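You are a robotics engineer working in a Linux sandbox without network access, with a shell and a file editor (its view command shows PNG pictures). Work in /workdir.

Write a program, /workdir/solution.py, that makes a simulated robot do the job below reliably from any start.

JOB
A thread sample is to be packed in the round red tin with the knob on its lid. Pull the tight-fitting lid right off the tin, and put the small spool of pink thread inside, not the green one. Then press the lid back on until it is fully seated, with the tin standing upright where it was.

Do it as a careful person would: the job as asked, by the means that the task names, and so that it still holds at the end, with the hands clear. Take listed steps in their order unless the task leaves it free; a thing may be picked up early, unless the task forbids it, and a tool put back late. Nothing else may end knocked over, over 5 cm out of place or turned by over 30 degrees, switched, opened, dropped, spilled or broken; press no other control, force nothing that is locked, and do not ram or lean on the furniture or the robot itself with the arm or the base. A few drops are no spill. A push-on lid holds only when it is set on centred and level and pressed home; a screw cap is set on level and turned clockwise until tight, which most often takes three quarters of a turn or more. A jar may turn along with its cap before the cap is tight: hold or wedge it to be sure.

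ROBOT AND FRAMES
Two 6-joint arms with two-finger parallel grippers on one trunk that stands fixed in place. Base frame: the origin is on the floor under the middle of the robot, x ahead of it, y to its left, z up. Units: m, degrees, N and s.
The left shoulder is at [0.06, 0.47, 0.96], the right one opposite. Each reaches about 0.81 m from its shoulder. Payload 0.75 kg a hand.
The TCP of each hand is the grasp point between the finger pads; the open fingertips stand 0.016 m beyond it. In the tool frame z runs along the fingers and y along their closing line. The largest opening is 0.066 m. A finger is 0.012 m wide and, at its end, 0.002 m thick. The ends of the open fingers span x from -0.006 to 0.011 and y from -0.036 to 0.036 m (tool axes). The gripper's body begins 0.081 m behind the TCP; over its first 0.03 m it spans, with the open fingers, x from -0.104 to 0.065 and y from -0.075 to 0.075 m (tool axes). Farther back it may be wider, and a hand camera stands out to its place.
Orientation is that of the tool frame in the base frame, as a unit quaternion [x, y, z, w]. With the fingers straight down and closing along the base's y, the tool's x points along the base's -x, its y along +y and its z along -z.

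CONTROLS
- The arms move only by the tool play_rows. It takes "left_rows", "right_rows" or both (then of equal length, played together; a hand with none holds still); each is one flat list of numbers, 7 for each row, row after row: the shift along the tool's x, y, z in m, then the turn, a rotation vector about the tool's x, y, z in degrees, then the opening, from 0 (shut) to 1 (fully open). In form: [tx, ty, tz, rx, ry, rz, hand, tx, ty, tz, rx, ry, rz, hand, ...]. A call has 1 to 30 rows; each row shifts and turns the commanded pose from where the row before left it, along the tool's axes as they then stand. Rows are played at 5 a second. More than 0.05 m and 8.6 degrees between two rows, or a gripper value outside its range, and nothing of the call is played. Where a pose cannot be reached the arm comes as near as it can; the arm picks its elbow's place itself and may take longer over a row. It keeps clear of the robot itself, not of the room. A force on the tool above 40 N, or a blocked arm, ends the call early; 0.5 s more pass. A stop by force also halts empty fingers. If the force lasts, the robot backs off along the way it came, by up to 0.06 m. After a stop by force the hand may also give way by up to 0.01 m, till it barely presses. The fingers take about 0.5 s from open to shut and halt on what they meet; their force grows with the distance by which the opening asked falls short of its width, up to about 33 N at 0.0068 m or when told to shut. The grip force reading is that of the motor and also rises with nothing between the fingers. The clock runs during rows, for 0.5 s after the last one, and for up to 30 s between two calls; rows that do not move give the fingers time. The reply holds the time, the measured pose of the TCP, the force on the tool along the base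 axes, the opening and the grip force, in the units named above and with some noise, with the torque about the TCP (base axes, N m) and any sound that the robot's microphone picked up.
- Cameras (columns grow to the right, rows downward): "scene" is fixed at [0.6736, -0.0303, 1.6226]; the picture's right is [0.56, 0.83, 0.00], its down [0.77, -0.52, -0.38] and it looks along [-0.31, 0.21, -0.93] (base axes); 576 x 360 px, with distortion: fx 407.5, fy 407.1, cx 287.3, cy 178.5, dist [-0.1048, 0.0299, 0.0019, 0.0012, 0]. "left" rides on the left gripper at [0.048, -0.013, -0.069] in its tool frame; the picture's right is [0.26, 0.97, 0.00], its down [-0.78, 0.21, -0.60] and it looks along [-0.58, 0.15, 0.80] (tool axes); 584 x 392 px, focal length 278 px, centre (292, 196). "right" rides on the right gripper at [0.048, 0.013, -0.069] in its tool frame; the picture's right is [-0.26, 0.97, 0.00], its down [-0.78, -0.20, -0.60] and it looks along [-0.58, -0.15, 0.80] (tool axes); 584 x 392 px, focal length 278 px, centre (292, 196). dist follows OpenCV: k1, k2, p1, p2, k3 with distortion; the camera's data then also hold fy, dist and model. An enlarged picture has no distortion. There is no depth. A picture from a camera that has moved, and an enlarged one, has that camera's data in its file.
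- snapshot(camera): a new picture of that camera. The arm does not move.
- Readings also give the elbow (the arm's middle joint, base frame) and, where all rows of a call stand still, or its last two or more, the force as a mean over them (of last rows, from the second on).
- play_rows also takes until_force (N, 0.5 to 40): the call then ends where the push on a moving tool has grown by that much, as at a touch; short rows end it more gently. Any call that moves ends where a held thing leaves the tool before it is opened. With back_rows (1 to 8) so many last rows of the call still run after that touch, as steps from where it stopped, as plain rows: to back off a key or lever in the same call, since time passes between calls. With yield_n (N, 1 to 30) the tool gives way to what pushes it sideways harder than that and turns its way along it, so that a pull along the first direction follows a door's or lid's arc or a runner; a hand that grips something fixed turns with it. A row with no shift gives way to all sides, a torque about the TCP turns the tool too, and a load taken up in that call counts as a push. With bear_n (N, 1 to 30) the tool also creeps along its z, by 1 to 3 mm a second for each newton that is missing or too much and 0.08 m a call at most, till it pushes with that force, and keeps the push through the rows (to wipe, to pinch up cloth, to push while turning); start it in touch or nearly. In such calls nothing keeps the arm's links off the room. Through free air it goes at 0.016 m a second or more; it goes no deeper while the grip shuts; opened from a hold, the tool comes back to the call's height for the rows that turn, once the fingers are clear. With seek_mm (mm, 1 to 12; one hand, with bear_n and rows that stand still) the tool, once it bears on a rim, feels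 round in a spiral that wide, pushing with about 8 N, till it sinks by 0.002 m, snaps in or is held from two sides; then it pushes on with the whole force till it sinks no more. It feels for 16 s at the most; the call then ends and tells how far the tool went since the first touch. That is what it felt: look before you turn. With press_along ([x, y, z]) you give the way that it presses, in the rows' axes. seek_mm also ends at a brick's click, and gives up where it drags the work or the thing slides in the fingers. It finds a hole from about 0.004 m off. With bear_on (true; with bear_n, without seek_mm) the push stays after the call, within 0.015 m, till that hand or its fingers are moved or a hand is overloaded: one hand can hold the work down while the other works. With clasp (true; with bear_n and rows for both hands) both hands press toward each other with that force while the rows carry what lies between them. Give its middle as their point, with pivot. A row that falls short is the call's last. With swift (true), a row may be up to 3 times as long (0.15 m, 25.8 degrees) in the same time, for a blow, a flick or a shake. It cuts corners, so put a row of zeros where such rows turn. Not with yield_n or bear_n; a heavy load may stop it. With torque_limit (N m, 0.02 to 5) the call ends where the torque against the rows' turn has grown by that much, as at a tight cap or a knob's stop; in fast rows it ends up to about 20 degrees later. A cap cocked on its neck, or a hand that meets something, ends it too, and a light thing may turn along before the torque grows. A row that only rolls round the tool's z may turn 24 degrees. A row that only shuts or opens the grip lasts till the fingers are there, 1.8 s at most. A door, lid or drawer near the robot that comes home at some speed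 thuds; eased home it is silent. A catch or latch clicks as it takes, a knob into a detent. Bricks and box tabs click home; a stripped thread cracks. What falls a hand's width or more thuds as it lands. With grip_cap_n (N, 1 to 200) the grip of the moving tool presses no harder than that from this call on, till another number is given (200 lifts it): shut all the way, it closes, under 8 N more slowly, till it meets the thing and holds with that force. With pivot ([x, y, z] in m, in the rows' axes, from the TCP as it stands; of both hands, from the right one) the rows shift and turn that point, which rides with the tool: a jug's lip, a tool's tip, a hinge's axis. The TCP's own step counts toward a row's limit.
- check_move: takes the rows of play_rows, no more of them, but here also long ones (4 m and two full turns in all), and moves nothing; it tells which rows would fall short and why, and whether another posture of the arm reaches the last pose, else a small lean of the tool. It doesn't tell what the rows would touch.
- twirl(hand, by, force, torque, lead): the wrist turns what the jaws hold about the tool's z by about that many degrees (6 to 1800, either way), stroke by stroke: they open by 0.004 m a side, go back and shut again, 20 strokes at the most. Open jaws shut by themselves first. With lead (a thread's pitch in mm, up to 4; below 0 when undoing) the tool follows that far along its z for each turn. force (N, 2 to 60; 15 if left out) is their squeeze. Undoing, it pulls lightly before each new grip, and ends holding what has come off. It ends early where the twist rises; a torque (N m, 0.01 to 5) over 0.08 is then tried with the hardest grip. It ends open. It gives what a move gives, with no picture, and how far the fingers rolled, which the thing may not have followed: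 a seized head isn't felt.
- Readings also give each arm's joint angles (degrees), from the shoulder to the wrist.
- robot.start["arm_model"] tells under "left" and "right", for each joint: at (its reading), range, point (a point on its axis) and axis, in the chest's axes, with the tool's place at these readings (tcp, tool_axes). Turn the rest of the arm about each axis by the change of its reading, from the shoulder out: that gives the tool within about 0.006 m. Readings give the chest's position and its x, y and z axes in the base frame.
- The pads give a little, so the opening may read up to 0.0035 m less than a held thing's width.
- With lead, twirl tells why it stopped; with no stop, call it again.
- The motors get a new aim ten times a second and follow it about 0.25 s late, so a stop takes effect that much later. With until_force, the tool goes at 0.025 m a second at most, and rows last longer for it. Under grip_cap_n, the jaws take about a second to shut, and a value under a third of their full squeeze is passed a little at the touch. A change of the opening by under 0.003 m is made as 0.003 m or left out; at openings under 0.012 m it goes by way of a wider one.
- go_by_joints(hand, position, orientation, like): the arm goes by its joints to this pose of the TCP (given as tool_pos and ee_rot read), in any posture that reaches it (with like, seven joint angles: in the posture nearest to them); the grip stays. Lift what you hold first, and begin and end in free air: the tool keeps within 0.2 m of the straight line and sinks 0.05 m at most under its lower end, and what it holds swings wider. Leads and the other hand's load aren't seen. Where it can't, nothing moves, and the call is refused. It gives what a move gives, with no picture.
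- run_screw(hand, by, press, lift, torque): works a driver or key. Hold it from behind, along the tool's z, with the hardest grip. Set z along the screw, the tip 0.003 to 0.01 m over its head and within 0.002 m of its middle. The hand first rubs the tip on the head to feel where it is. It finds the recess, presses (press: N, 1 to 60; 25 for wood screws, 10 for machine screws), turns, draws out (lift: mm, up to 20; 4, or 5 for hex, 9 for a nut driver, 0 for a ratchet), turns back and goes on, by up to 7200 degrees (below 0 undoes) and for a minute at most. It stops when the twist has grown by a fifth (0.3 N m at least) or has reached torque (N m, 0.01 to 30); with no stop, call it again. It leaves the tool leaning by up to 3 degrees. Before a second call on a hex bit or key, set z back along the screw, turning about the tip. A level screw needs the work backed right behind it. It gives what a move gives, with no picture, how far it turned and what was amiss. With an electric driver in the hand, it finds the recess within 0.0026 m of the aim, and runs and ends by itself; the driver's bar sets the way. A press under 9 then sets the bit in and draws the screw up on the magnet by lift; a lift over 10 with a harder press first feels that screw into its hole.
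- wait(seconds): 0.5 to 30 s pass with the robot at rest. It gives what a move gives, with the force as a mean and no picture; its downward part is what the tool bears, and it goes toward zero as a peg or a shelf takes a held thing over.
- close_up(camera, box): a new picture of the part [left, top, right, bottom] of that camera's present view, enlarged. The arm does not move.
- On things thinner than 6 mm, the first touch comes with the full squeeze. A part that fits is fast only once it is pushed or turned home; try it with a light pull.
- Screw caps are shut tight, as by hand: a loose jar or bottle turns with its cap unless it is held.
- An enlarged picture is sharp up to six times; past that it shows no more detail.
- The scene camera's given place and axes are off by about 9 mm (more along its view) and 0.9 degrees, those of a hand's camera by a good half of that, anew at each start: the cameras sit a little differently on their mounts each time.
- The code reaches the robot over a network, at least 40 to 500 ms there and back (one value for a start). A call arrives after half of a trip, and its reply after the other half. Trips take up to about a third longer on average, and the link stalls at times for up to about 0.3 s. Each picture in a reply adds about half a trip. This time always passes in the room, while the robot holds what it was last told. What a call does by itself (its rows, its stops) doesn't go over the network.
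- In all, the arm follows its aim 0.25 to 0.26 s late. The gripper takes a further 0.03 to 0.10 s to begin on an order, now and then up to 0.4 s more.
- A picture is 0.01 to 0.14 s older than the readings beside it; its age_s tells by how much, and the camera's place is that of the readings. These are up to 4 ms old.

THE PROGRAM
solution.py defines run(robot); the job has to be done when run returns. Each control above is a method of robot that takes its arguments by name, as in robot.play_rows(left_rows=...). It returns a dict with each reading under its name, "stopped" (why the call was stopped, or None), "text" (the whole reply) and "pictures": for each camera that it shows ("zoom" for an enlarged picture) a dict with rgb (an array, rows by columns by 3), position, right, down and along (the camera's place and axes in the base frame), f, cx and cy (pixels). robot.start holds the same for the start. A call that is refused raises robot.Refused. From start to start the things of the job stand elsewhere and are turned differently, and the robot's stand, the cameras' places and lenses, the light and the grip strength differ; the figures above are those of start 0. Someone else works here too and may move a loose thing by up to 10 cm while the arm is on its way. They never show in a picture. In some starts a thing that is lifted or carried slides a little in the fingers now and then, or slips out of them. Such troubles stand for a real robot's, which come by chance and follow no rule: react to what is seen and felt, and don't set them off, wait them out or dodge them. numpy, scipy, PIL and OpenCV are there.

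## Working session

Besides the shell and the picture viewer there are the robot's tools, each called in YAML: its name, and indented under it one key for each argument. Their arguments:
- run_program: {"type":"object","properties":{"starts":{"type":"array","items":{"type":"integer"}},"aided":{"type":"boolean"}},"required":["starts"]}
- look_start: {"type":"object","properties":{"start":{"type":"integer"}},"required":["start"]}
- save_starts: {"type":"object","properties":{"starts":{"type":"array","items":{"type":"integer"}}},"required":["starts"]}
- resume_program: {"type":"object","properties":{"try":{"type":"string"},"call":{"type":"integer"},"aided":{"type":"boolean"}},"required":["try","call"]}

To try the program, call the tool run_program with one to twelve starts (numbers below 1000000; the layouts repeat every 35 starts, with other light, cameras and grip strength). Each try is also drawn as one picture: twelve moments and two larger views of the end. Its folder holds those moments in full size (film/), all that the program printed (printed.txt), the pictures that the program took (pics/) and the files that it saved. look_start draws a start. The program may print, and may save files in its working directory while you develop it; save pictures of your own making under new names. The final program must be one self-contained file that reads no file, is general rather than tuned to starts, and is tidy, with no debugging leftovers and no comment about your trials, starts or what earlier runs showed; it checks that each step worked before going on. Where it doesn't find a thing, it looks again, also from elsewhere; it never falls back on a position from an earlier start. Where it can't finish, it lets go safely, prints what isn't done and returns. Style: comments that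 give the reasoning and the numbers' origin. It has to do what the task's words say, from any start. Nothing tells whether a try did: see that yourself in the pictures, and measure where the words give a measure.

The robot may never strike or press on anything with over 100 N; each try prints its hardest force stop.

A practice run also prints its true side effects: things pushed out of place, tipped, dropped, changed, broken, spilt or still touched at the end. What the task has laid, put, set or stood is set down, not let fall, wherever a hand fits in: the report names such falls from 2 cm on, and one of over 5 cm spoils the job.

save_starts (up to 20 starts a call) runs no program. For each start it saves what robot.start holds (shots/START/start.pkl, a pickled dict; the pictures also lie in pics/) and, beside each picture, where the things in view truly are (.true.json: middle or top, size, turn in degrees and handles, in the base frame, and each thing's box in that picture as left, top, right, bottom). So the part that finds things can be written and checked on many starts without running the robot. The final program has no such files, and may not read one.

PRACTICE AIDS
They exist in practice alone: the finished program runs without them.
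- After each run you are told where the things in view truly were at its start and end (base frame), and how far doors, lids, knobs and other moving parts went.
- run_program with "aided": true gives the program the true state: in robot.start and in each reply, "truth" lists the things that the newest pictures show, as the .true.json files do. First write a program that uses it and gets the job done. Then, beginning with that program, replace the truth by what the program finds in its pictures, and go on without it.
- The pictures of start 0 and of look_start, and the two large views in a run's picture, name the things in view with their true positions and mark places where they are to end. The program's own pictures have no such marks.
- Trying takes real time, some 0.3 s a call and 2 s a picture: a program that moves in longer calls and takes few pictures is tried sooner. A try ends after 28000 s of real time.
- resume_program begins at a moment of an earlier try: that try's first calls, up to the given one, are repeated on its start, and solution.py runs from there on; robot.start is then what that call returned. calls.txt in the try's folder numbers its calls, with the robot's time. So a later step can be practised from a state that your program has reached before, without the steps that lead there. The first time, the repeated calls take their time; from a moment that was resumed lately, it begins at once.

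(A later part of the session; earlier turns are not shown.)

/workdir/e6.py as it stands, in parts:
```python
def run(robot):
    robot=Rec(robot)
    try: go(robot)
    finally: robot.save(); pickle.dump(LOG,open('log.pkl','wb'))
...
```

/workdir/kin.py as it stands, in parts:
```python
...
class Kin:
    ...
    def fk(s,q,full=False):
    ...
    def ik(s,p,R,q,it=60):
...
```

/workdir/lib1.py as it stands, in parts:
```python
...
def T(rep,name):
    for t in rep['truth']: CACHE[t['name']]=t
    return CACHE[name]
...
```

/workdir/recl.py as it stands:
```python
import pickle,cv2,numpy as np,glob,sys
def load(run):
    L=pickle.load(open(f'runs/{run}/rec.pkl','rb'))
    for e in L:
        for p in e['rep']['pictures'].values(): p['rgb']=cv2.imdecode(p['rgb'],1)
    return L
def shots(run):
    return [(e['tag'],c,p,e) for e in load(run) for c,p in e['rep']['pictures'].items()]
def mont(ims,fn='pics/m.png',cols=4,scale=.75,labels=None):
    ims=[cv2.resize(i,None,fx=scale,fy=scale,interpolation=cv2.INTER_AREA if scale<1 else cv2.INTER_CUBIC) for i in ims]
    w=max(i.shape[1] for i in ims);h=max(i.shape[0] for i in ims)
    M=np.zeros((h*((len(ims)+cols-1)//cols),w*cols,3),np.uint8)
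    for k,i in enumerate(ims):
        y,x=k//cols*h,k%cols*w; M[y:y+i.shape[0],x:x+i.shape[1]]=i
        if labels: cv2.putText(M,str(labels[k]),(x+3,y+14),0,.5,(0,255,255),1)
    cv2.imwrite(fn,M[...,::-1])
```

```bash
cd /workdir && cat e6.py fing.py t.py
```

```text
def run(robot):
    robot=Rec(robot)
    try: go(robot)
    finally: robot.save(); pickle.dump(LOG,open('log.pkl','wb'))
def go(robot):
    SH={'left':np.array([.06,.47]),'right':np.array([.06,-.47])}
    def snap(c,tag):
        robot.tag=tag; return robot.snapshot(camera=c)
    def ori(h,p,tilt): return yawed(np.degrees(np.arctan2(p[1]-SH[h][1],p[0]-.06)),tilt)
    def need(h,p):
        r=np.linalg.norm(p[:2]-SH[h])
        for t in range(0,61,5):
            if np.hypot(r-.2*np.sin(np.radians(t)),p[2]+.2*np.cos(np.radians(t))-.96)<.583: return t
        return 99
    A={h:Arm(robot,h) for h in SH}
    def park(h): A[h].anchor([.27,SH[h][1]*1.1,1.03],DOWN)
    for h in A: park(h)
    T(robot.start,'lid'); r=snap('scene','parked')
    k=np.array(T(r,'lid')['centre']); k[2]=0.83
    green=k[:2]+[0,-.35]
    def pink(r):
        for t in r['truth']:
            if t['name']=='thread spool' and np.linalg.norm(np.array(t['centre'][:2])-green)>.005: CACHE['pink']=t
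        return np.array(CACHE['pink']['centre'])
    pink(robot.start)
    s=pink(r)
    h='left' if k[1]>0 else 'right'; a=A[h]
    tilt=need(h,k+[0,0,.08]); R=ori(h,k,tilt); P('tilt',tilt)
    def tcp(R,p): return p-R@[.004,0,0]
    a.anchor(tcp(R,k)+[0,0,0.08],R); snap(h,'lid80')
    a.goto(tcp(R,k)+[0,0,0.03],R,tag='above'); snap(h,'lid30')
    a.goto(tcp(R,k)+[0,0,0.002],R,step=.005,tag='down'); snap(h,'lid0')
    a.jaws(0); a.show('shut',k,R); tr(a.rep); snap(h,'held0')
    p0=a.p.copy()
    a.goto(p0+[0,0,.03],R,step=.004,tag='up'); tr(a.rep); snap(h,'held30'); snap('scene','held30')
    if h=='left': spot=k+[0,.21,0]
    else:
        C=[k+[dx,dy,0] for dx in np.arange(-.02,.101,.01) for dy in np.arange(-.55,-.1,.01)]
        spot=max(C,key=lambda c:min(np.linalg.norm((c-s)[:2])-.1,np.linalg.norm((c-k-[0,-.35,0])[:2])-.1,np.linalg.norm((c-k)[:2])-.17,.04)-.05*np.linalg.norm(c-k))
    R2=ori(h,spot,tilt); p1=spot+R2@R.T@(p0-k)
    a.goto(p1+[0,0,.03],R2,tag='side'); snap(h,'side')
    a.goto(p1+[0,0,-.046],R2,step=.008,tag='set',learn=False); tr(a.rep); snap(h,'set')
    a.jaws(1); tr(a.rep); snap(h,'tlid0')
    a.goto(p1+[0,0,-.016],R2,tag='up'); snap(h,'tlid30')
    a.goto(p1+[0,0,.08],R2,tag='up'); snap(h,'tlid120')
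    park(h); r=snap('scene','open'); s=pink(r)
    def carry(g,s,to,last):
        b=A[g]; t=max(need(g,s+[0,0,.05]),need(g,to+[0,0,.08])); Rs=ori(g,s,t); P('carry',g,t)
        s=np.r_[s[:2],.781]
        b.anchor(tcp(Rs,s)-Rs[:,2]*.13,Rs); r=snap(g,'sp130')
        b.goto(tcp(Rs,s)-Rs[:,2]*.07,Rs,tag='sp70'); r=snap(g,'sp70')
        if np.linalg.norm(pink(r)[:2]-s[:2])>.005:
            P('MOVED'); b.goto(tcp(Rs,s)-Rs[:,2]*.13,Rs,tag='up'); return carry(g,pink(r),to,last)
        b.goto(tcp(Rs,s)-Rs[:,2]*.035,Rs,tag='sp35'); snap(g,'sp35')
        b.goto(tcp(Rs,s),Rs,step=.006,tag='sp0'); snap(g,'sp0')
        b.jaws(0); b.show('shut',s,Rs); snap(g,'spheld')
        b.goto(tcp(Rs,s)+[0,0,.085],Rs,tag='up'); snap(g,'spup')
        Rt=ori(g,to,t); to=np.r_[to[:2],.782]
        b.goto(tcp(Rt,to)+[0,0,.085],Rt,tag='over'); snap(g,'spover')
        b.goto(tcp(Rt,to),Rt,step=.01,tag='lower',learn=False); snap(g,'splow')
        b.jaws(.75); b.goto(tcp(Rt,to)+[0,0,.085],Rt,tag='up'); b.jaws(1,3); r=snap(g,'spdone' if last else 'sprelay')
        b.goto(tcp(Rt,to)-Rt[:,2]*.16,Rt,tag='up')
        park(g); return r
    o='right' if h=='left' else 'left'
    if max(need(h,s+[0,0,.05]),need(h,k))<=30: carry(h,s,k-[0,0,.05],1)
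    elif max(need(o,s+[0,0,.05]),need(o,k))<=30: carry(o,s,k-[0,0,.05],1)
    else:
        mid=np.array([k[0]-.06,0.01,.78]); r=carry(o,s,mid,0); carry(h,pink(r),k-[0,0,.05],1)
    snap('scene','packed')
    k=np.r_[T(a.rep,'trimmings tin')['centre'][:2],.83]
    a.anchor(tcp(R,k)+[0,0,0.08],R); snap(h,'rim80')
    a.goto(tcp(R,k)+[0,0,0.02],R,tag='rim'); snap(h,'rim20')
    a.goto(tcp(R,k)+[0,0,0.0],R,tag='rim'); snap(h,'rim0')
    a.goto(tcp(R,k)+[0,0,0.04],R,tag='rim')
    a.goto(p1+[0,0,.04],R2,tag='side'); r=snap(h,'tlid86')
    a.goto(p1+[0,0,-.016],R2,tag='dn')
    a.goto(p1+[0,0,-.046],R2,step=.005,tag='dn'); a.jaws(0); snap(h,'theld')
    a.goto(p1+[0,0,.03],R2,tag='up')
    a.goto(p0+[0,0,.03],R,tag='back'); snap('scene','back')
    for i in range(2):
        e=np.array(T(a.rep,'trimmings tin')['centre'])-T(a.rep,'lid')['centre']
        e[2]=0.78+0.033+(0.024,0.018)[i]-T(a.rep,'lid')['centre'][2]
        a.goto(a.p+e,R,step=.004,tag='align'); tr(a.rep); snap(h,'align')
    e=np.array(T(a.rep,'trimmings tin')['centre'])-T(a.rep,'lid')['centre']; e[2]=0.813-T(a.rep,'lid')['centre'][2]
    tgt=a.p+e
    a.goto(tgt,R,step=.003,tag='lower',learn=False); tr(a.rep)
    for i in range(2):
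        a.send([a.qc+np.radians([0,.6*(j+1),0,0,0,0])/2 for j in range(2)]); a.show('press',tgt,R); tr(a.rep)
    snap(h,'pressed'); a.goto(a.p+[0,0,.001],R,tag='ease',learn=False); a.jaws(1)
    a.goto(a.p+[0,0,.03],R,tag='up'); snap(h,'end30')
    a.goto(a.p+[0,0,.05],R,tag='up'); snap(h,'end80')
    park(h); snap('scene','end')
import pickle,cv2,numpy as np
from scipy.spatial.transform import Rotation as Rot
from scipy.optimize import least_squares
from scipy.ndimage import map_coordinates
np.set_printoptions(precision=4,suppress=True,linewidth=170)
CAM={'left':(np.array([.0478,-.0127,-.0691]),np.array([[.2561,-.7756,-.5769],[.9667,.2054,.1530],[0,-.5968,.8024]])),
     'right':(np.array([.0478,.0127,-.0691]),np.array([[-.2561,-.7756,-.5769],[.9667,-.2054,-.1530],[0,-.5968,.8024]]))}
def proj(h,X,t,r=np.zeros(3)):
    c,R=CAM[h]; v=(X-c-t)@(R@Rot.from_rotvec(r).as_matrix()); return v[...,:2]/v[...,2:]*278+[292,196]
def segs(m):
    A=m[0:3];B=m[3:6]; U=A+0.02*np.array([m[6],m[7],-1]); L=B+0.03*np.array([m[8],m[9],-1])
    out=[]
    for sy in(1,-1):
        f=np.array([1,sy,1]); 
        for a,b in((U,A),(A,B),(B,L)): out.append((a*f,b*f,sy))
    return out
def samples(h,m,t,r):
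    P=[];N=[];I=[]
    for i,(a,b,sy) in enumerate(segs(m)):
        n=[14,8,14][i%3]
        u=proj(h,a+np.linspace(.12,.88,n)[:,None]*(b-a),t,r); d=u[-1]-u[0]; d/=np.linalg.norm(d)
        P.append(u);N.append(np.tile(np.array([-d[1],d[0]])*sy,(n,1)));I+= [i]*n
    return np.vstack(P),np.vstack(N),np.array(I)
def sam(g,u): return map_coordinates(g,[u[...,1]-.5,u[...,0]-.5],order=1,mode='nearest')
def edges(g,P,N,w):
    s=np.arange(-w,w+.1,.25); v=sam(g,P[:,None]+s[None,:,None]*N[:,None]); d=v[:,6:]-v[:,:-6]; k=d.argmax(1)
    return P+N*s[3:-3][k][:,None],d.max(1)
m=np.array([.0095,.033,.016,0,.033,.016,.21,.42,-.34,0.09])
data=[]
for s in range(35):
    d=pickle.load(open(f'shots/{s}/start.pkl','rb'))
    for h in CAM:
        g=np.log(cv2.GaussianBlur(d['pictures'][h]['rgb'].max(2).astype(np.float32),(0,0),.8)+10)
        data.append(dict(h=h,s=s,g=g,t=np.zeros(3),r=np.zeros(3),rgb=d['pictures'][h]['rgb']))
def coarse(D):
    best=(-9,None)
    for tx in np.arange(-15,15.1,1.5):
      for ty in np.arange(-15,15.1,1.5):
        for tz in np.arange(-12,13,3):
            t=np.array([tx,ty,tz])/1000; P,N,I=samples(D['h'],m,t,np.zeros(3))
            sc=np.clip(sam(D['g'],P+4*N)-sam(D['g'],P-4*N),0,.7).mean()
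            if sc>best[0]: best=(sc,t)
    D['t']=best[1]; D['sc']=best[0]
def res(D,m,x):
    out=[]
    for i,(a,b,sy) in enumerate(segs(m)):
        u=proj(D['h'],np.array([a,b]),x[:3],x[3:]); d=u[1]-u[0]; d/=np.linalg.norm(d)
        out.append((D['E'][D['I']==i]-u[0])@np.array([-d[1],d[0]]))
    return np.r_[np.concatenate(out)*D['W'],x[:3]/.0045*.5,x[3:]/np.radians(.3)*.5]
for D in data: coarse(D)
for it,w in enumerate((10,8,5,4,3)):
    for D in data:
        P,N,D['I']=samples(D['h'],m,D['t'],D['r']); D['E'],st=edges(D['g'],P,N,w); D['W']=(st>.15)*1.
    from scipy.sparse import lil_matrix
    n=len(res(data[0],m,np.zeros(6))); sp=lil_matrix((n*len(data)+2,10+6*len(data))); sp[:,:10]=1
    for i in range(len(data)): sp[i*n:(i+1)*n,10+6*i:16+6*i]=1
    f=lambda x:np.concatenate([res(D,x[:10],x[10+6*i:16+6*i]) for i,D in enumerate(data)]+[[(x[1]-.033)*1e6,(x[4]-.033)*1e6]])
    o=least_squares(f,np.r_[m,np.concatenate([np.r_[D['t'],D['r']] for D in data])],jac_sparsity=sp,loss='soft_l1',f_scale=.5,x_scale='jac',max_nfev=25)
    m=o.x[:10]
    for i,D in enumerate(data): D['t']=o.x[10+6*i:13+6*i];D['r']=o.x[13+6*i:16+6*i]
    print(m,np.median(np.abs(o.fun)),np.percentile(np.abs(o.fun),95))
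T=np.array([D['t'] for D in data])*1000; print(T.mean(0),T.std(0),np.abs(T).max(0),np.degrees(np.std([D['r'] for D in data],0)))
print(np.array([np.abs(res(D,m,np.r_[D['t'],D['r']])).mean() for D in data]).round(1))
pickle.dump({(D['s'],D['h']):(D['t'],D['r']) for D in data},open('mount.pkl','wb'))
from recl import *
from scipy.spatial.transform import Rotation as Rot
from scipy.optimize import least_squares
from scipy.ndimage import map_coordinates
np.set_printoptions(precision=1,suppress=True,linewidth=170)
CAM={'left':(np.array([.0478,-.0127,-.0691]),np.array([[.2561,-.7756,-.5769],[.9667,.2054,.1530],[0,-.5968,.8024]])),
     'right':(np.array([.0478,.0127,-.0691]),np.array([[-.2561,-.7756,-.5769],[.9667,-.2054,-.1530],[0,-.5968,.8024]]))}
M=pickle.load(open('mount.pkl','rb'))
rv=lambda v:Rot.from_rotvec(v).as_matrix()
def sam(g,u): return map_coordinates(g,[u[...,1]-.5,u[...,0]-.5],order=1,mode='nearest')
for run in('009_start0','009_start12','009_start18','009_start28'):
  s=int(run.split('start')[1]); tru={}
  for tag,c,p,e in shots(run):
    for t in e['rep'].get('truth',[]): tru[t['name']]=t
    if tag not in('lid80','lid30','lid0','tlid30','tlid120','tlid86','end80','end30','rim80','rim20','rim0'): continue
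    st=e['state']; Rt=Rot.from_quat(st[c+'_ee_rot']).as_matrix(); pt=np.array(st[c+'_tool_pos'])
    t,r=M[(s,c)]; cc=CAM[c][0]+t; Rc=CAM[c][1]@rv(r)
    rim=tag.startswith('rim')
    C=np.array(tru['trimmings tin' if rim else 'lid']['centre'])+[0,0,.03 if rim else -.002]; rad=.083 if rim else .085
    rgb=p['rgb'].astype(np.float32); g=cv2.GaussianBlur(rgb[...,1],(0,0),1); red=np.log((rgb[...,0]+8)/(rgb[...,1]+8))
    a=np.linspace(0,2*np.pi,240,endpoint=False); X=C+rad*np.c_[np.cos(a),np.sin(a),0*a]
    def cam(x):
        R=rv([x[3],x[4],0])@Rt; return pt+x[:3]+R@cc,R@Rc
    def proj(x,X):
        o,R=cam(x); v=(X-o)@R; return v[:,:2]/v[:,2:]*278+[292,196]
    x=np.zeros(5)
    for w in(30,15,6,4):
        u=proj(x,X); d=np.roll(u,-1,0)-np.roll(u,1,0); N=np.c_[d[:,1],-d[:,0]]; N/=np.linalg.norm(N,axis=1)[:,None]; N*=np.sign(((u-u.mean(0))*N).sum())
        S=np.arange(-w-2,w+2.1,.25); U=u[:,None]+S[None,:,None]*N[:,None]; v=np.log(sam(g,U)+30); dv=v[:,8:]-v[:,:-8]
        if not rim: dv*=sam(red,U[:,4:-4]-3*N[:,None])>.6
        else: dv*=sam(rgb[...,0],U[:,4:-4]-4*N[:,None])>50
        k=dv.argmax(1); E=u+N*S[4:-4][k][:,None]
        ok=(dv.max(1)>.15)&(E[:,0]>3)&(E[:,0]<581)&(E[:,1]>3)&(E[:,1]<389)
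        def f(x):
            o,R=cam(x); D=np.c_[(E[ok]-[292,196])/278,np.ones(ok.sum())]@R.T; Y=o+D*((C[2]-o[2])/D[:,2:])
            return np.r_[(np.linalg.norm((Y-C)[:,:2],axis=1)-rad)/.0005,x[3:]/.2]
        o=least_squares(f,x,loss='cauchy',f_scale=w/6,x_scale=[.001]*3+[.01]*2); x=o.x
    J=o.jac; sd=np.sqrt(np.diag(np.linalg.inv(J.T@J)))*.5
    print(run[4:],c[0],f'{tag:8s}','dp',x[:3]*1000,'drot(tool)',np.degrees(Rt.T@[x[3],x[4],0]),'n',ok.sum(),'res %.2f'%(np.median(np.abs(o.fun))*.5),'sd',sd[:3]*1000,np.degrees(sd[3:]))
```

```bash
cd /workdir && cat > t2.py <<'E'
from recl import *
S=shots('009_start12')
print([(t,c) for t,c,p,e in S])
mont([p['rgb'] for t,c,p,e in S[:20]],labels=[t+' '+c for t,c,p,e in S[:20]],cols=4,scale=.75)
mont([p['rgb'] for t,c,p,e in S[20:]],fn='pics/m2.png',labels=[t+' '+c for t,c,p,e in S[20:]],cols=4,scale=.75)
E
python t2.py; cat shots/0/pics/000_scene.true.json | head -c 3000
```

```text
[('', 'scene'), ('', 'right'), ('', 'left'), ('parked', 'scene'), ('lid80', 'left'), ('lid30', 'left'), ('lid0', 'left'), ('held0', 'left'), ('held30', 'left'), ('held30', 'scene'), ('side', 'left'), ('set', 'left'), ('tlid0', 'left'), ('tlid30', 'left'), ('tlid120', 'left'), ('open', 'scene'), ('sp130', 'left'), ('sp70', 'left'), ('sp130', 'left'), ('sp70', 'left'), ('sp35', 'left'), ('sp0', 'left'), ('spheld', 'left'), ('spup', 'left'), ('spover', 'left'), ('splow', 'left'), ('spdone', 'left'), ('packed', 'scene'), ('rim80', 'left'), ('rim20', 'left'), ('rim0', 'left'), ('tlid86', 'left'), ('theld', 'left'), ('back', 'scene'), ('align', 'left'), ('align', 'left'), ('pressed', 'left'), ('end30', 'left'), ('end80', 'left'), ('end', 'scene')]
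{"time_s": 0.0, "things": [{"name": "trimmings tin", "centre": [0.505, 0.211, 0.78], "size": [0.166, 0.166, 0.06], "yaw": -90.0, "tilt": 0, "foot_top_z": [0.75, 0.81], "box": [285, 216, 349, 249]}, {"name": "thread spool", "centre": [0.538, -0.076, 0.771], "size": [0.028, 0.028, 0.043], "yaw": 6.0, "tilt": 0, "foot_top_z": [0.75, 0.793], "box": [209, 291, 226, 307]}, {"name": "lid", "centre": [0.505, 0.211, 0.813], "size": [0.172, 0.172, 0.034], "yaw": -90.0, "tilt": 0, "foot_top_z": [0.796, 0.83], "handles": [[0.505, 0.211, 0.825]], "box": [284, 167, 365, 246]}, {"name": "thread spool", "centre": [0.505, -0.139, 0.771], "size": [0.028, 0.028, 0.043], "yaw": -90.0, "tilt": 0, "foot_top_z": [0.75, 0.793], "box": [173, 295, 192, 311]}]}
```

View /workdir/pics/m.png

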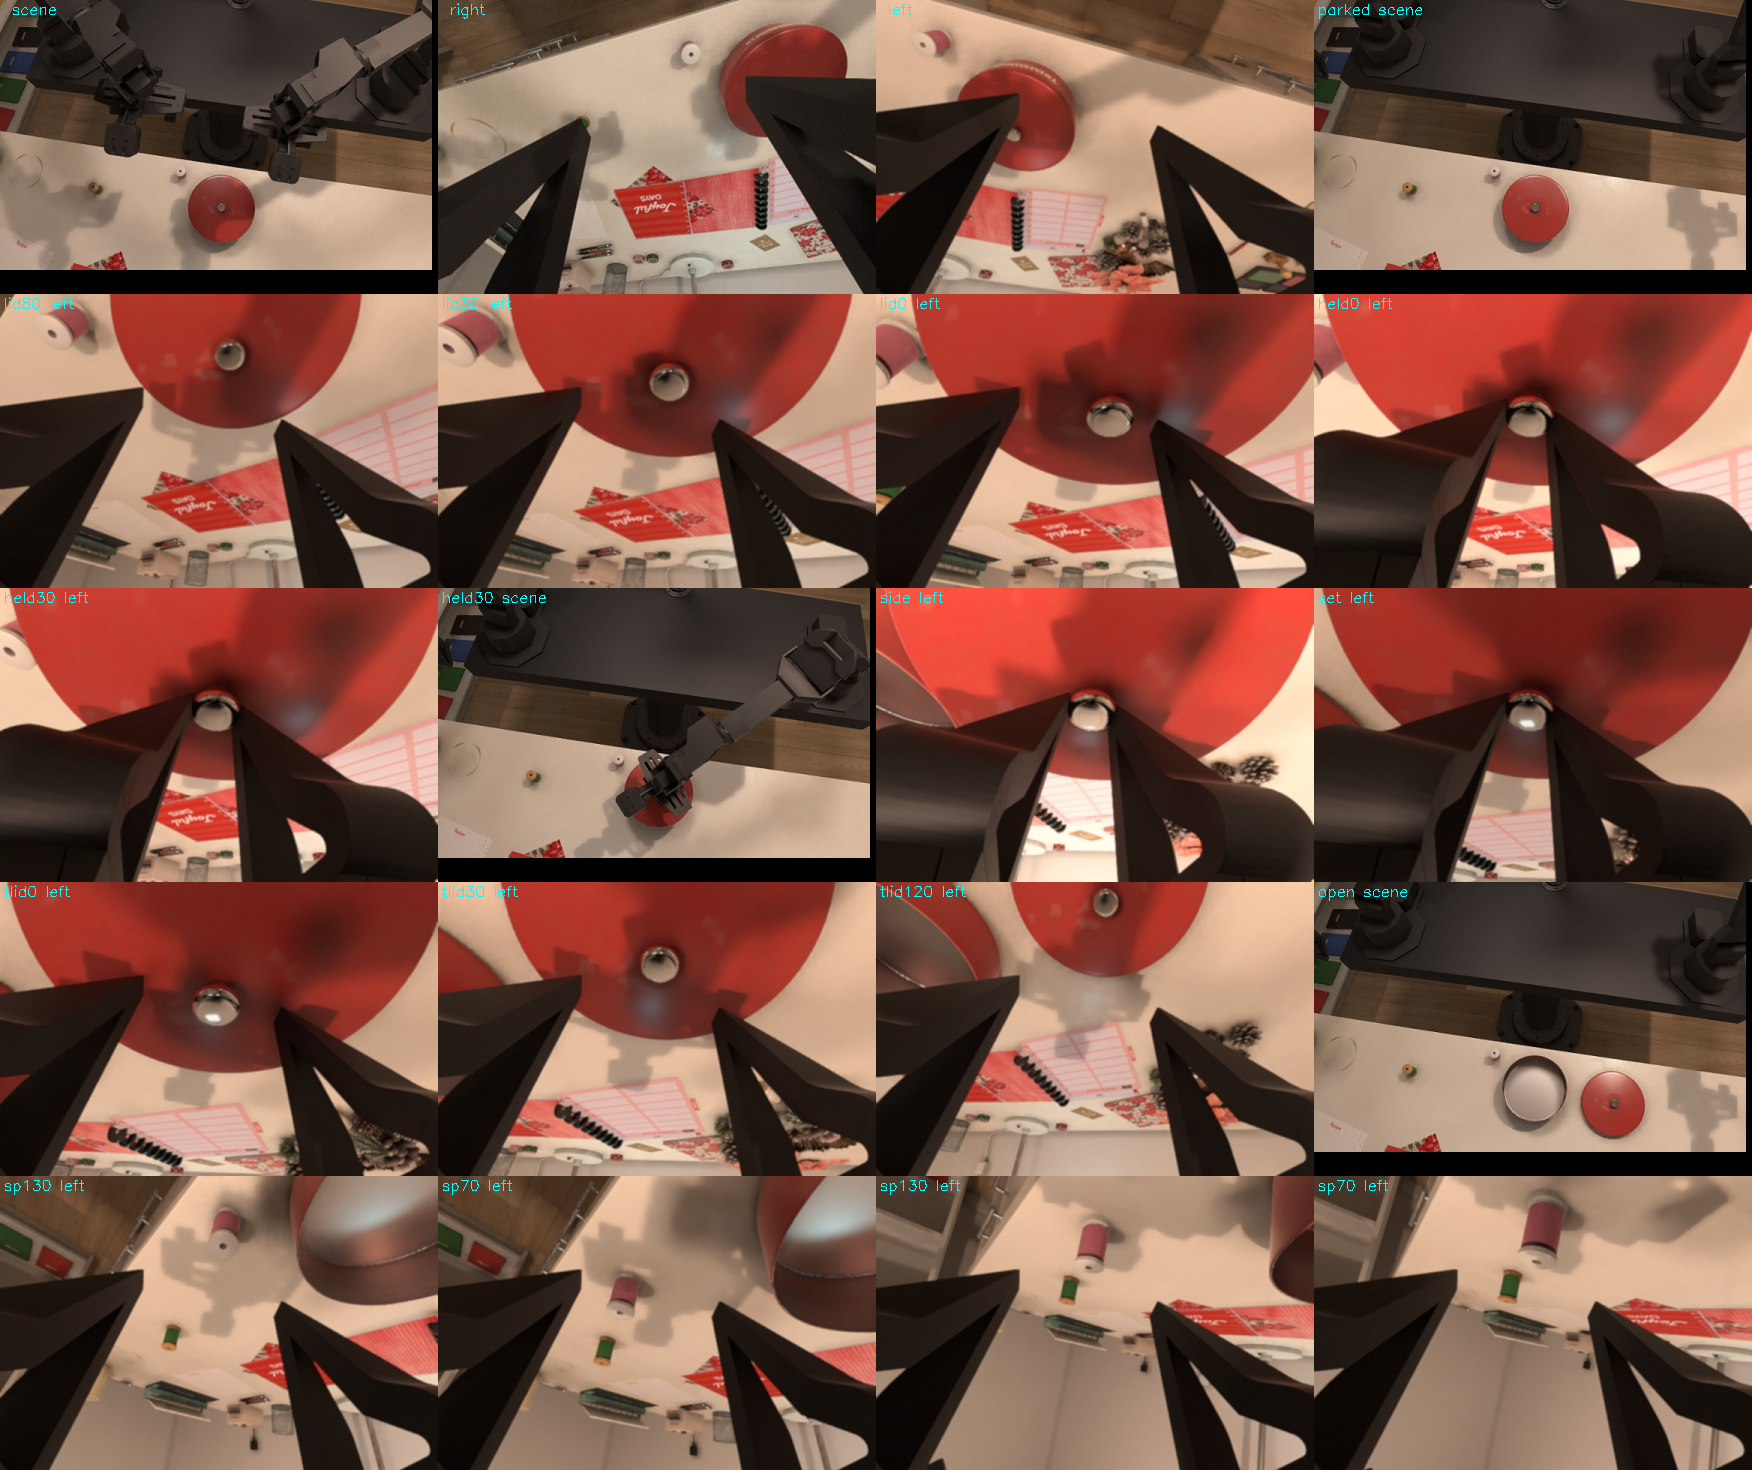

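View /workdir/pics/m2.png

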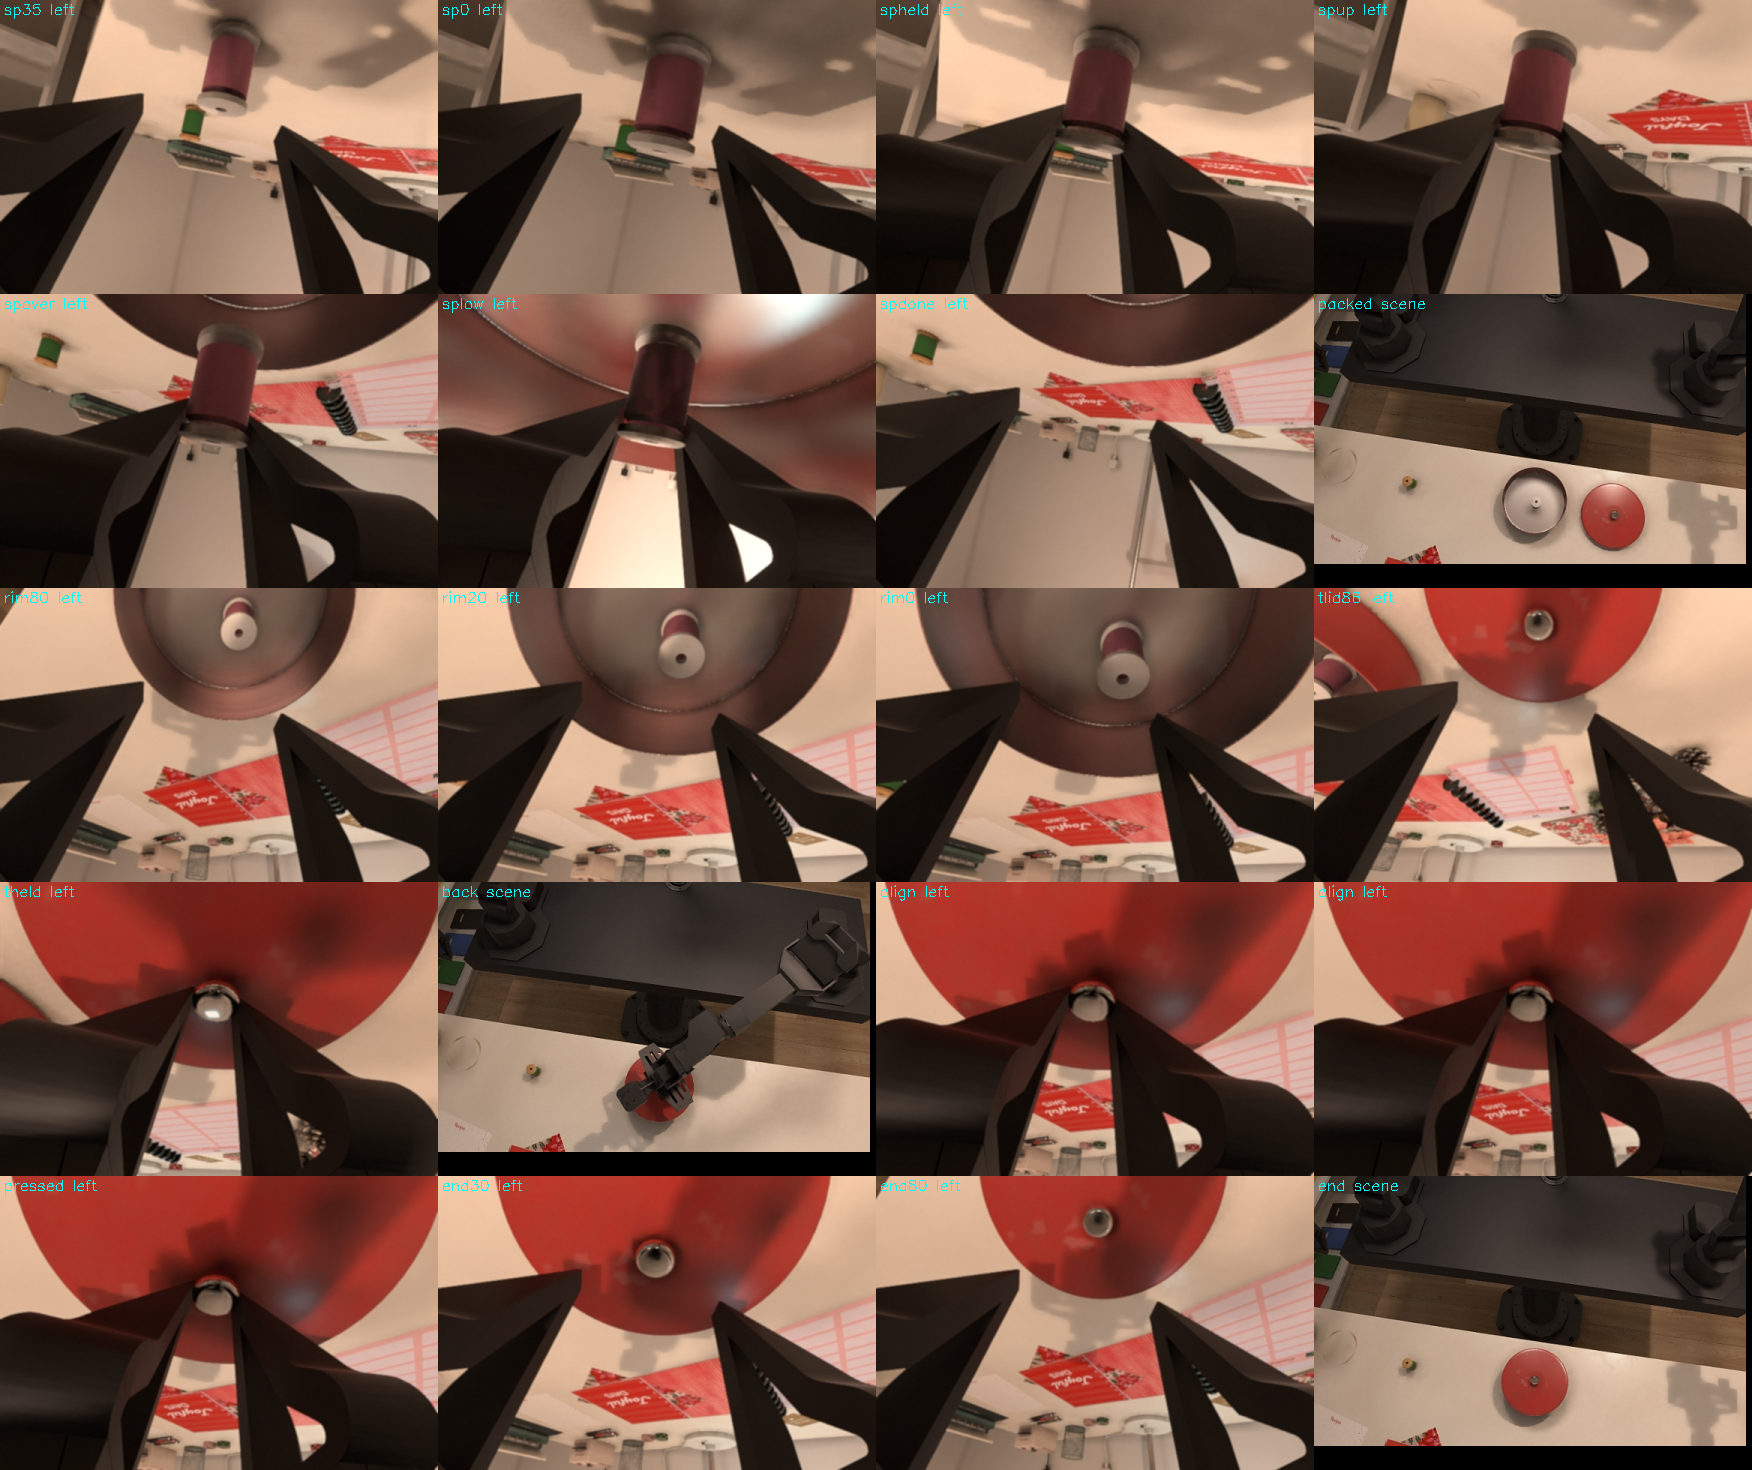

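```bash
cd /workdir && cat > t2.py <<'E'
import pickle,json,numpy as np,cv2
from recl import mont
def proj(p,X):
    v=X-np.array(p['position']); x=v@np.array(p['right']); y=v@np.array(p['down']); z=v@np.array(p['along'])
    x=x/z;y=y/z; k1,k2,p1,p2,k3=p['dist']; r=x*x+y*y; s=1+k1*r+k2*r*r
    return np.stack([(x*s+2*p1*x*y+p2*(r+2*x*x))*p['f']+p['cx'],(y*s+p1*(r+2*y*y)+2*p2*x*y)*p['fy']+p['cy']],-1)
ims=[];lab=[]
rows=[]
for s in range(35):
    d=pickle.load(open(f'shots/{s}/start.pkl','rb')); T=json.load(open(f'shots/{s}/pics/000_scene.true.json'))['things']
    allT={}
    for c in('scene','left','right'):
        for t in json.load(open(f'shots/{s}/pics/000_{c}.true.json'))['things']: allT[(t['name'],tuple(t['centre']))]=t
    tin=[np.array(k[1]) for k in allT if k[0] in('trimmings tin','lid')][0]
    sp=[np.array(k[1])-tin for k in allT if k[0]=='thread spool' and abs(k[1][1]-tin[1]+.35)+abs(k[1][0]-tin[0])>.005]
    rows.append((tin[1],s,tin[0],sp[0][:2].round(3) if sp else None))
    if tin[1]<0.04:
        p=d['pictures']['scene']
        xs=np.arange(.85,.2,-.002);ys=np.arange(.3,-.9,-.002)
        X=np.stack(np.broadcast_arrays(xs[:,None],ys[None,:],.75),-1); u=proj(p,X).astype(np.float32)
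        im=cv2.remap(p['rgb'],u[...,0]-.5,u[...,1]-.5,cv2.INTER_LINEAR); ims.append(im); lab.append(s)
for r in sorted(rows,key=lambda r:r[0]): print(r[1],r[2],r[0],r[3])
mont(ims,labels=lab,cols=3,scale=1)
E
python t2.py
```

```text
18 0.505 -0.112 [-0.032 -0.125]
9 0.405 -0.1 [ 0.024 -0.185]
21 0.455 -0.076 [-0.016 -0.213]
8 0.455 -0.056 [ 0.069 -0.152]
26 0.405 0.007 [-0.04  -0.291]
2 0.405 0.012 [-0.087 -0.153]
12 0.455 0.037 [-0.081 -0.124]
10 0.455 0.041 [ 0.104 -0.209]
5 0.455 0.045 [-0.016 -0.227]
23 0.455 0.046 [-0.084 -0.233]
20 0.455 0.061 [-0.027 -0.272]
6 0.455 0.064 [ 0.12  -0.225]
15 0.405 0.069 [-0.064 -0.232]
13 0.455 0.086 [ 0.055 -0.146]
16 0.505 0.088 [-0.028 -0.226]
14 0.455 0.101 [ 0.083 -0.293]
4 0.455 0.127 [-0.025 -0.137]
25 0.455 0.142 [-0.079 -0.226]
29 0.505 0.148 [-0.009 -0.121]
28 0.45 0.15 [ 0.084 -0.114]
17 0.455 0.159 [ 0.097 -0.304]
33 0.505 0.188 [ 0.103 -0.254]
27 0.505 0.197 [-0.063 -0.15 ]
32 0.455 0.208 [-0.075 -0.231]
1 0.455 0.209 [-0.074 -0.304]
0 0.505 0.211 [ 0.033 -0.287]
11 0.455 0.238 [ 0.048 -0.282]
31 0.455 0.238 [ 0.068 -0.124]
34 0.455 0.238 [-0.108 -0.134]
30 0.505 0.245 [-0.051 -0.185]
24 0.455 0.259 [ 0.036 -0.202]
7 0.405 0.265 [ 0.056 -0.299]
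19 0.455 0.265 [-0.065 -0.309]
3 0.505 0.266 [-0.091 -0.141]
22 0.505 0.335 [-0.072 -0.312]
```

View /workdir/pics/m.png

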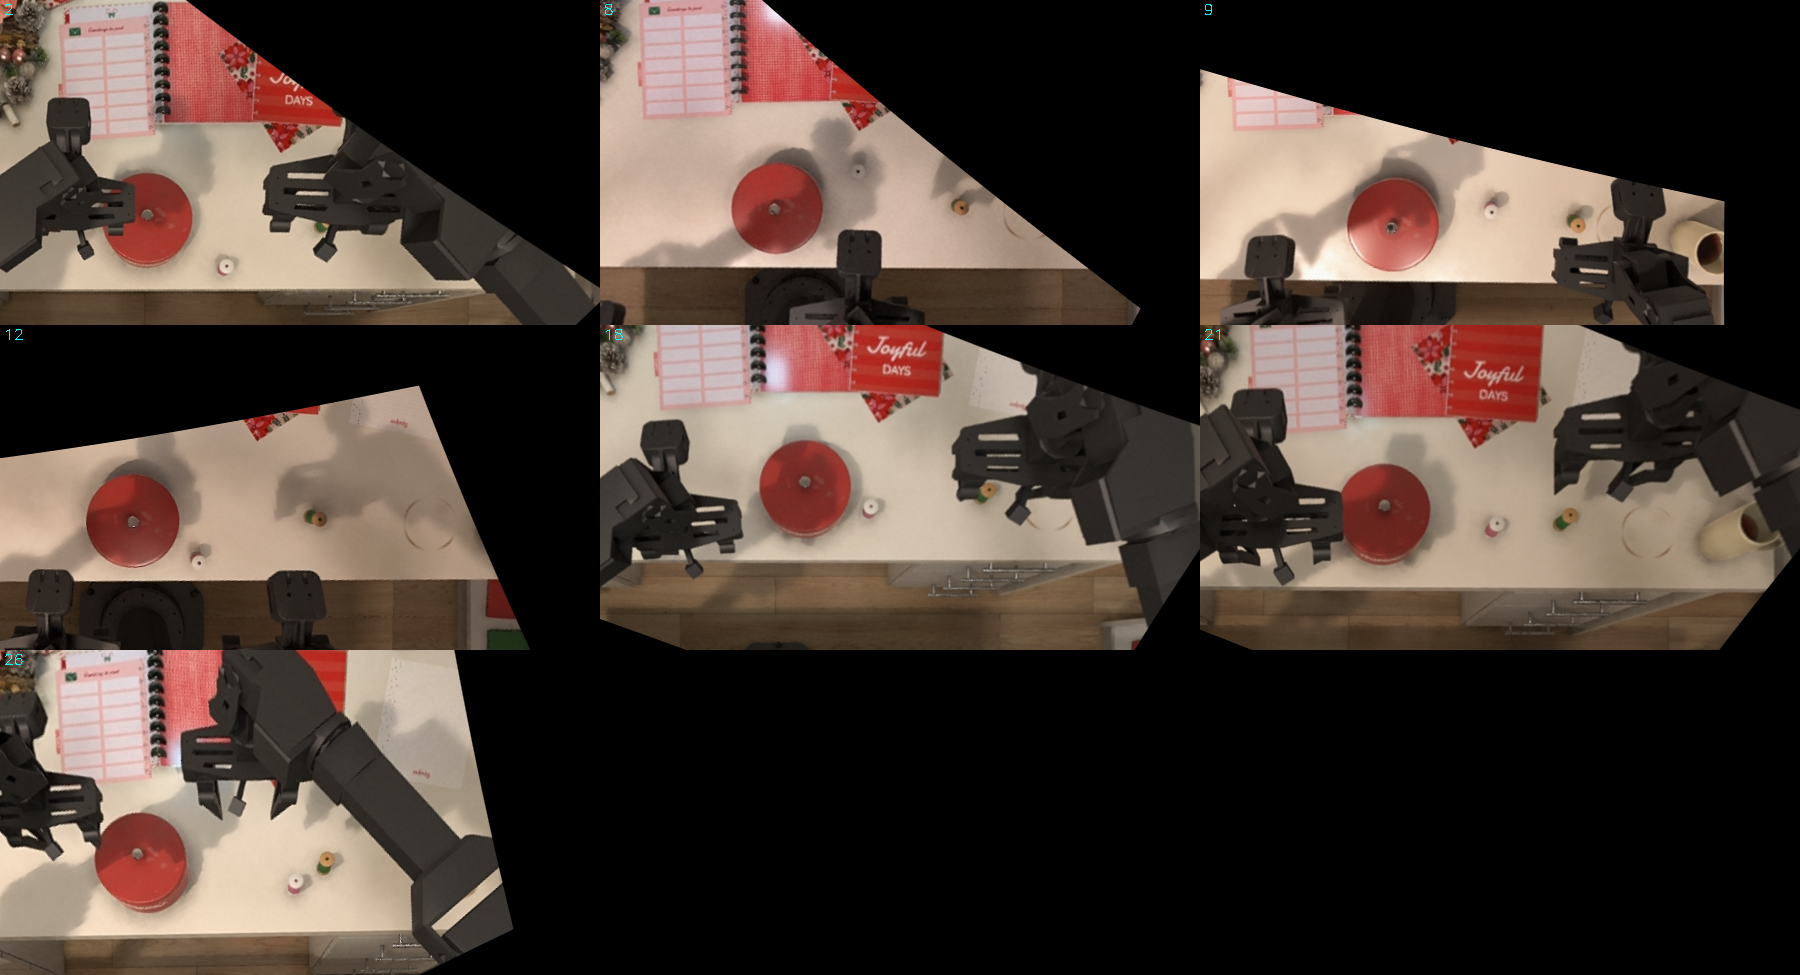

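```bash
cd /workdir && cat > t2.py <<'E'
from recl import *
from kin import *
np.set_printoptions(precision=2,suppress=True,linewidth=170)
for run in('009_start0','009_start12','009_start18'):
    L=load(run); st=L[0]['rep']
    K={h:Kin(st['arm_model'][h],np.array(st['chest position'])) for h in('left','right')}
    if run=='009_start0': print(np.degrees(K['left'].lim).T, K['left'].ax, K['left'].pt, st['arm_model']['left'].keys())
    cmd={}; D=[];T=[]
    for e in L[1:]:
        kw=e['kw']; r=e['rep']
        if e['call']=='go_by_joints': h=kw['hand']; cmd[h]=(np.array(kw['position']),Rot.from_quat(kw['orientation']).as_matrix())
        elif e['call']=='play_rows':
            h='left' if 'left_rows' in kw else 'right'; p,R=cmd[h]
            for row in np.reshape(kw[h+'_rows'],(-1,7)): p=p+R@row[:3]; R=R@Rot.from_rotvec(np.radians(row[3:6])).as_matrix()
            cmd[h]=(p,R)
            if r['stopped']: print('stop',r['stopped'],r['text'][:400]); break
        else: continue
        q=np.radians(np.array(r[h+'_joint angles'])[K[h].idx]); qc,_=K[h].ik(*cmd[h],q); J=K[h].fk(q,True)[2]
        D.append(np.degrees(qc-q)); T.append(J.T@np.r_[r[h+'_wrist_force'],r[h+'_ft_torque']])
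    D=np.array(D);T=np.array(T)
    for i in range(6):
        a=np.polyfit(D[:,i],T[:,i],1); print(run,i,'Nm/deg, Nm',a,'res',np.std(T[:,i]-np.polyval(a,D[:,i])).round(2),'range',D[:,i].min().round(2),D[:,i].max().round(2))
E
python t2.py
cat > t3.py <<'E'
from recl import *
from scipy.spatial.transform import Rotation as Rot
CAM={'left':(np.array([.0478,-.0127,-.0691]),np.array([[.2561,-.7756,-.5769],[.9667,.2054,.1530],[0,-.5968,.8024]])),
     'right':(np.array([.0478,.0127,-.0691]),np.array([[-.2561,-.7756,-.5769],[.9667,-.2054,-.1530],[0,-.5968,.8024]]))}
M=pickle.load(open('mount.pkl','rb'))
ims=[]
for run,tags in(('009_start12',('lid30','held0','spup')),('009_start18',('lid30','held0','spup')),('009_start0',('lid30','held0','spup'))):
  s=int(run.split('start')[1]); seen=set()
  for tag,c,p,e in shots(run):
    if tag not in tags or tag in seen or c=='scene': continue
    seen.add(tag)
    t,r=M[(s,c)]; cc=CAM[c][0]+t; Rc=CAM[c][1]@Rot.from_rotvec(r).as_matrix(); w=e['state'][c+'_gripper_width']/2
    im=np.ascontiguousarray((255*(p['rgb']/255)**.6).astype(np.uint8))
    for sy in(1,-1):
        X=np.array([[-.027,w+.008,-.07],[-.0004,w,.0154],[.0097,w,.0154],[.017,w+.017,-.022],[.022,w+.06,-.02],[.0,w+.15,-.05]])*[1,sy,1]
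        v=(X-cc)@Rc; u=v[:,:2]/v[:,2:]*278+[292,196]
        cv2.polylines(im,[u.round().astype(np.int32)],False,(0,255,0),1)
    ims.append(im)
mont(ims,cols=3,scale=1)
E
python t3.py
```

```text
[[-175. -104.    2. -175. -105. -175.]
 [ 175.   70.  178.  175.  126.  175.]] [[ 0.    0.   -1.  ]
 [ 0.36  0.93  0.  ]
 [ 0.36  0.93  0.  ]
 [-0.93  0.36 -0.  ]
 [ 0.36  0.93 -0.  ]
 [ 0.01 -0.    1.  ]] [[0.06 0.47 0.91]
 [0.06 0.47 0.96]
 [0.11 0.45 1.26]
 [0.29 0.38 1.26]
 [0.39 0.35 1.26]
 [0.39 0.35 1.16]] dict_keys(['at', 'range', 'point', 'axis', 'slides', 'tcp', 'tool_axes'])
009_start0 0 Nm/deg, Nm [-1.12 -0.14] res 0.3 range -0.52 0.3
009_start0 1 Nm/deg, Nm [-1.73 -1.59] res 2.47 range -3.16 0.89
009_start0 2 Nm/deg, Nm [-6.32 -1.98] res 2.62 range -1.33 0.53
009_start0 3 Nm/deg, Nm [-0.32 -0.01] res 0.16 range -0.3 0.4
009_start0 4 Nm/deg, Nm [-2.46  0.18] res 2.59 range -0.99 0.51
009_start0 5 Nm/deg, Nm [-0.07 -0.  ] res 0.04 range -0.57 0.49
009_start12 0 Nm/deg, Nm [-0.99 -0.03] res 0.38 range -0.51 0.28
009_start12 1 Nm/deg, Nm [-1.71 -1.76] res 2.01 range -3.29 1.15
009_start12 2 Nm/deg, Nm [-3.59 -1.48] res 2.86 range -1.44 0.31
009_start12 3 Nm/deg, Nm [-0.01  0.  ] res 0.16 range -1.46 5.02
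009_start12 4 Nm/deg, Nm [-1.45  0.05] res 2.13 range -0.99 0.76
009_start12 5 Nm/deg, Nm [ 0.01 -0.  ] res 0.04 range -5.15 1.53
stop stopped in row 8 (right hand): the held thing left the tool; the commanded pose is now the measured one t: 110.0
left_tool_pos: [0.2688, 0.5169, 1.027]
left_ee_rot: [0.001, 1.0, -0.002, -0.007]
left_wrist_force: [1.1, 0.1, 0.5]
left_ft_torque: [0.0, 0.02, 0.03]
left_gripper_width: 0.0659
left_finger_force: 0.1
left_joint angles: [-12.7, -26.7, 0.0, 122.1, 0.0, 85.5, -12.9]
left_elbow: [-0.02, 0.452, 1.2551]
right_tool_pos: [0.6103, -0.3033, 0.8557]
right_ee_rot: [-0.15, 0.988, 0.006, 0.043]
right_wr
009_start18 0 Nm/deg, Nm [-1.18  0.1 ] res 0.32 range -0.3 0.35
009_start18 1 Nm/deg, Nm [-1.94 -2.01] res 2.86 range -3.4 0.11
009_start18 2 Nm/deg, Nm [-2.81 -0.43] res 3.41 range -2.43 0.78
009_start18 3 Nm/deg, Nm [-0.26  0.05] res 0.18 range -0.21 0.44
009_start18 4 Nm/deg, Nm [0.64 0.69] res 2.62 range -0.77 1.56
009_start18 5 Nm/deg, Nm [-0.09 -0.  ] res 0.04 range -0.35 0.91
```

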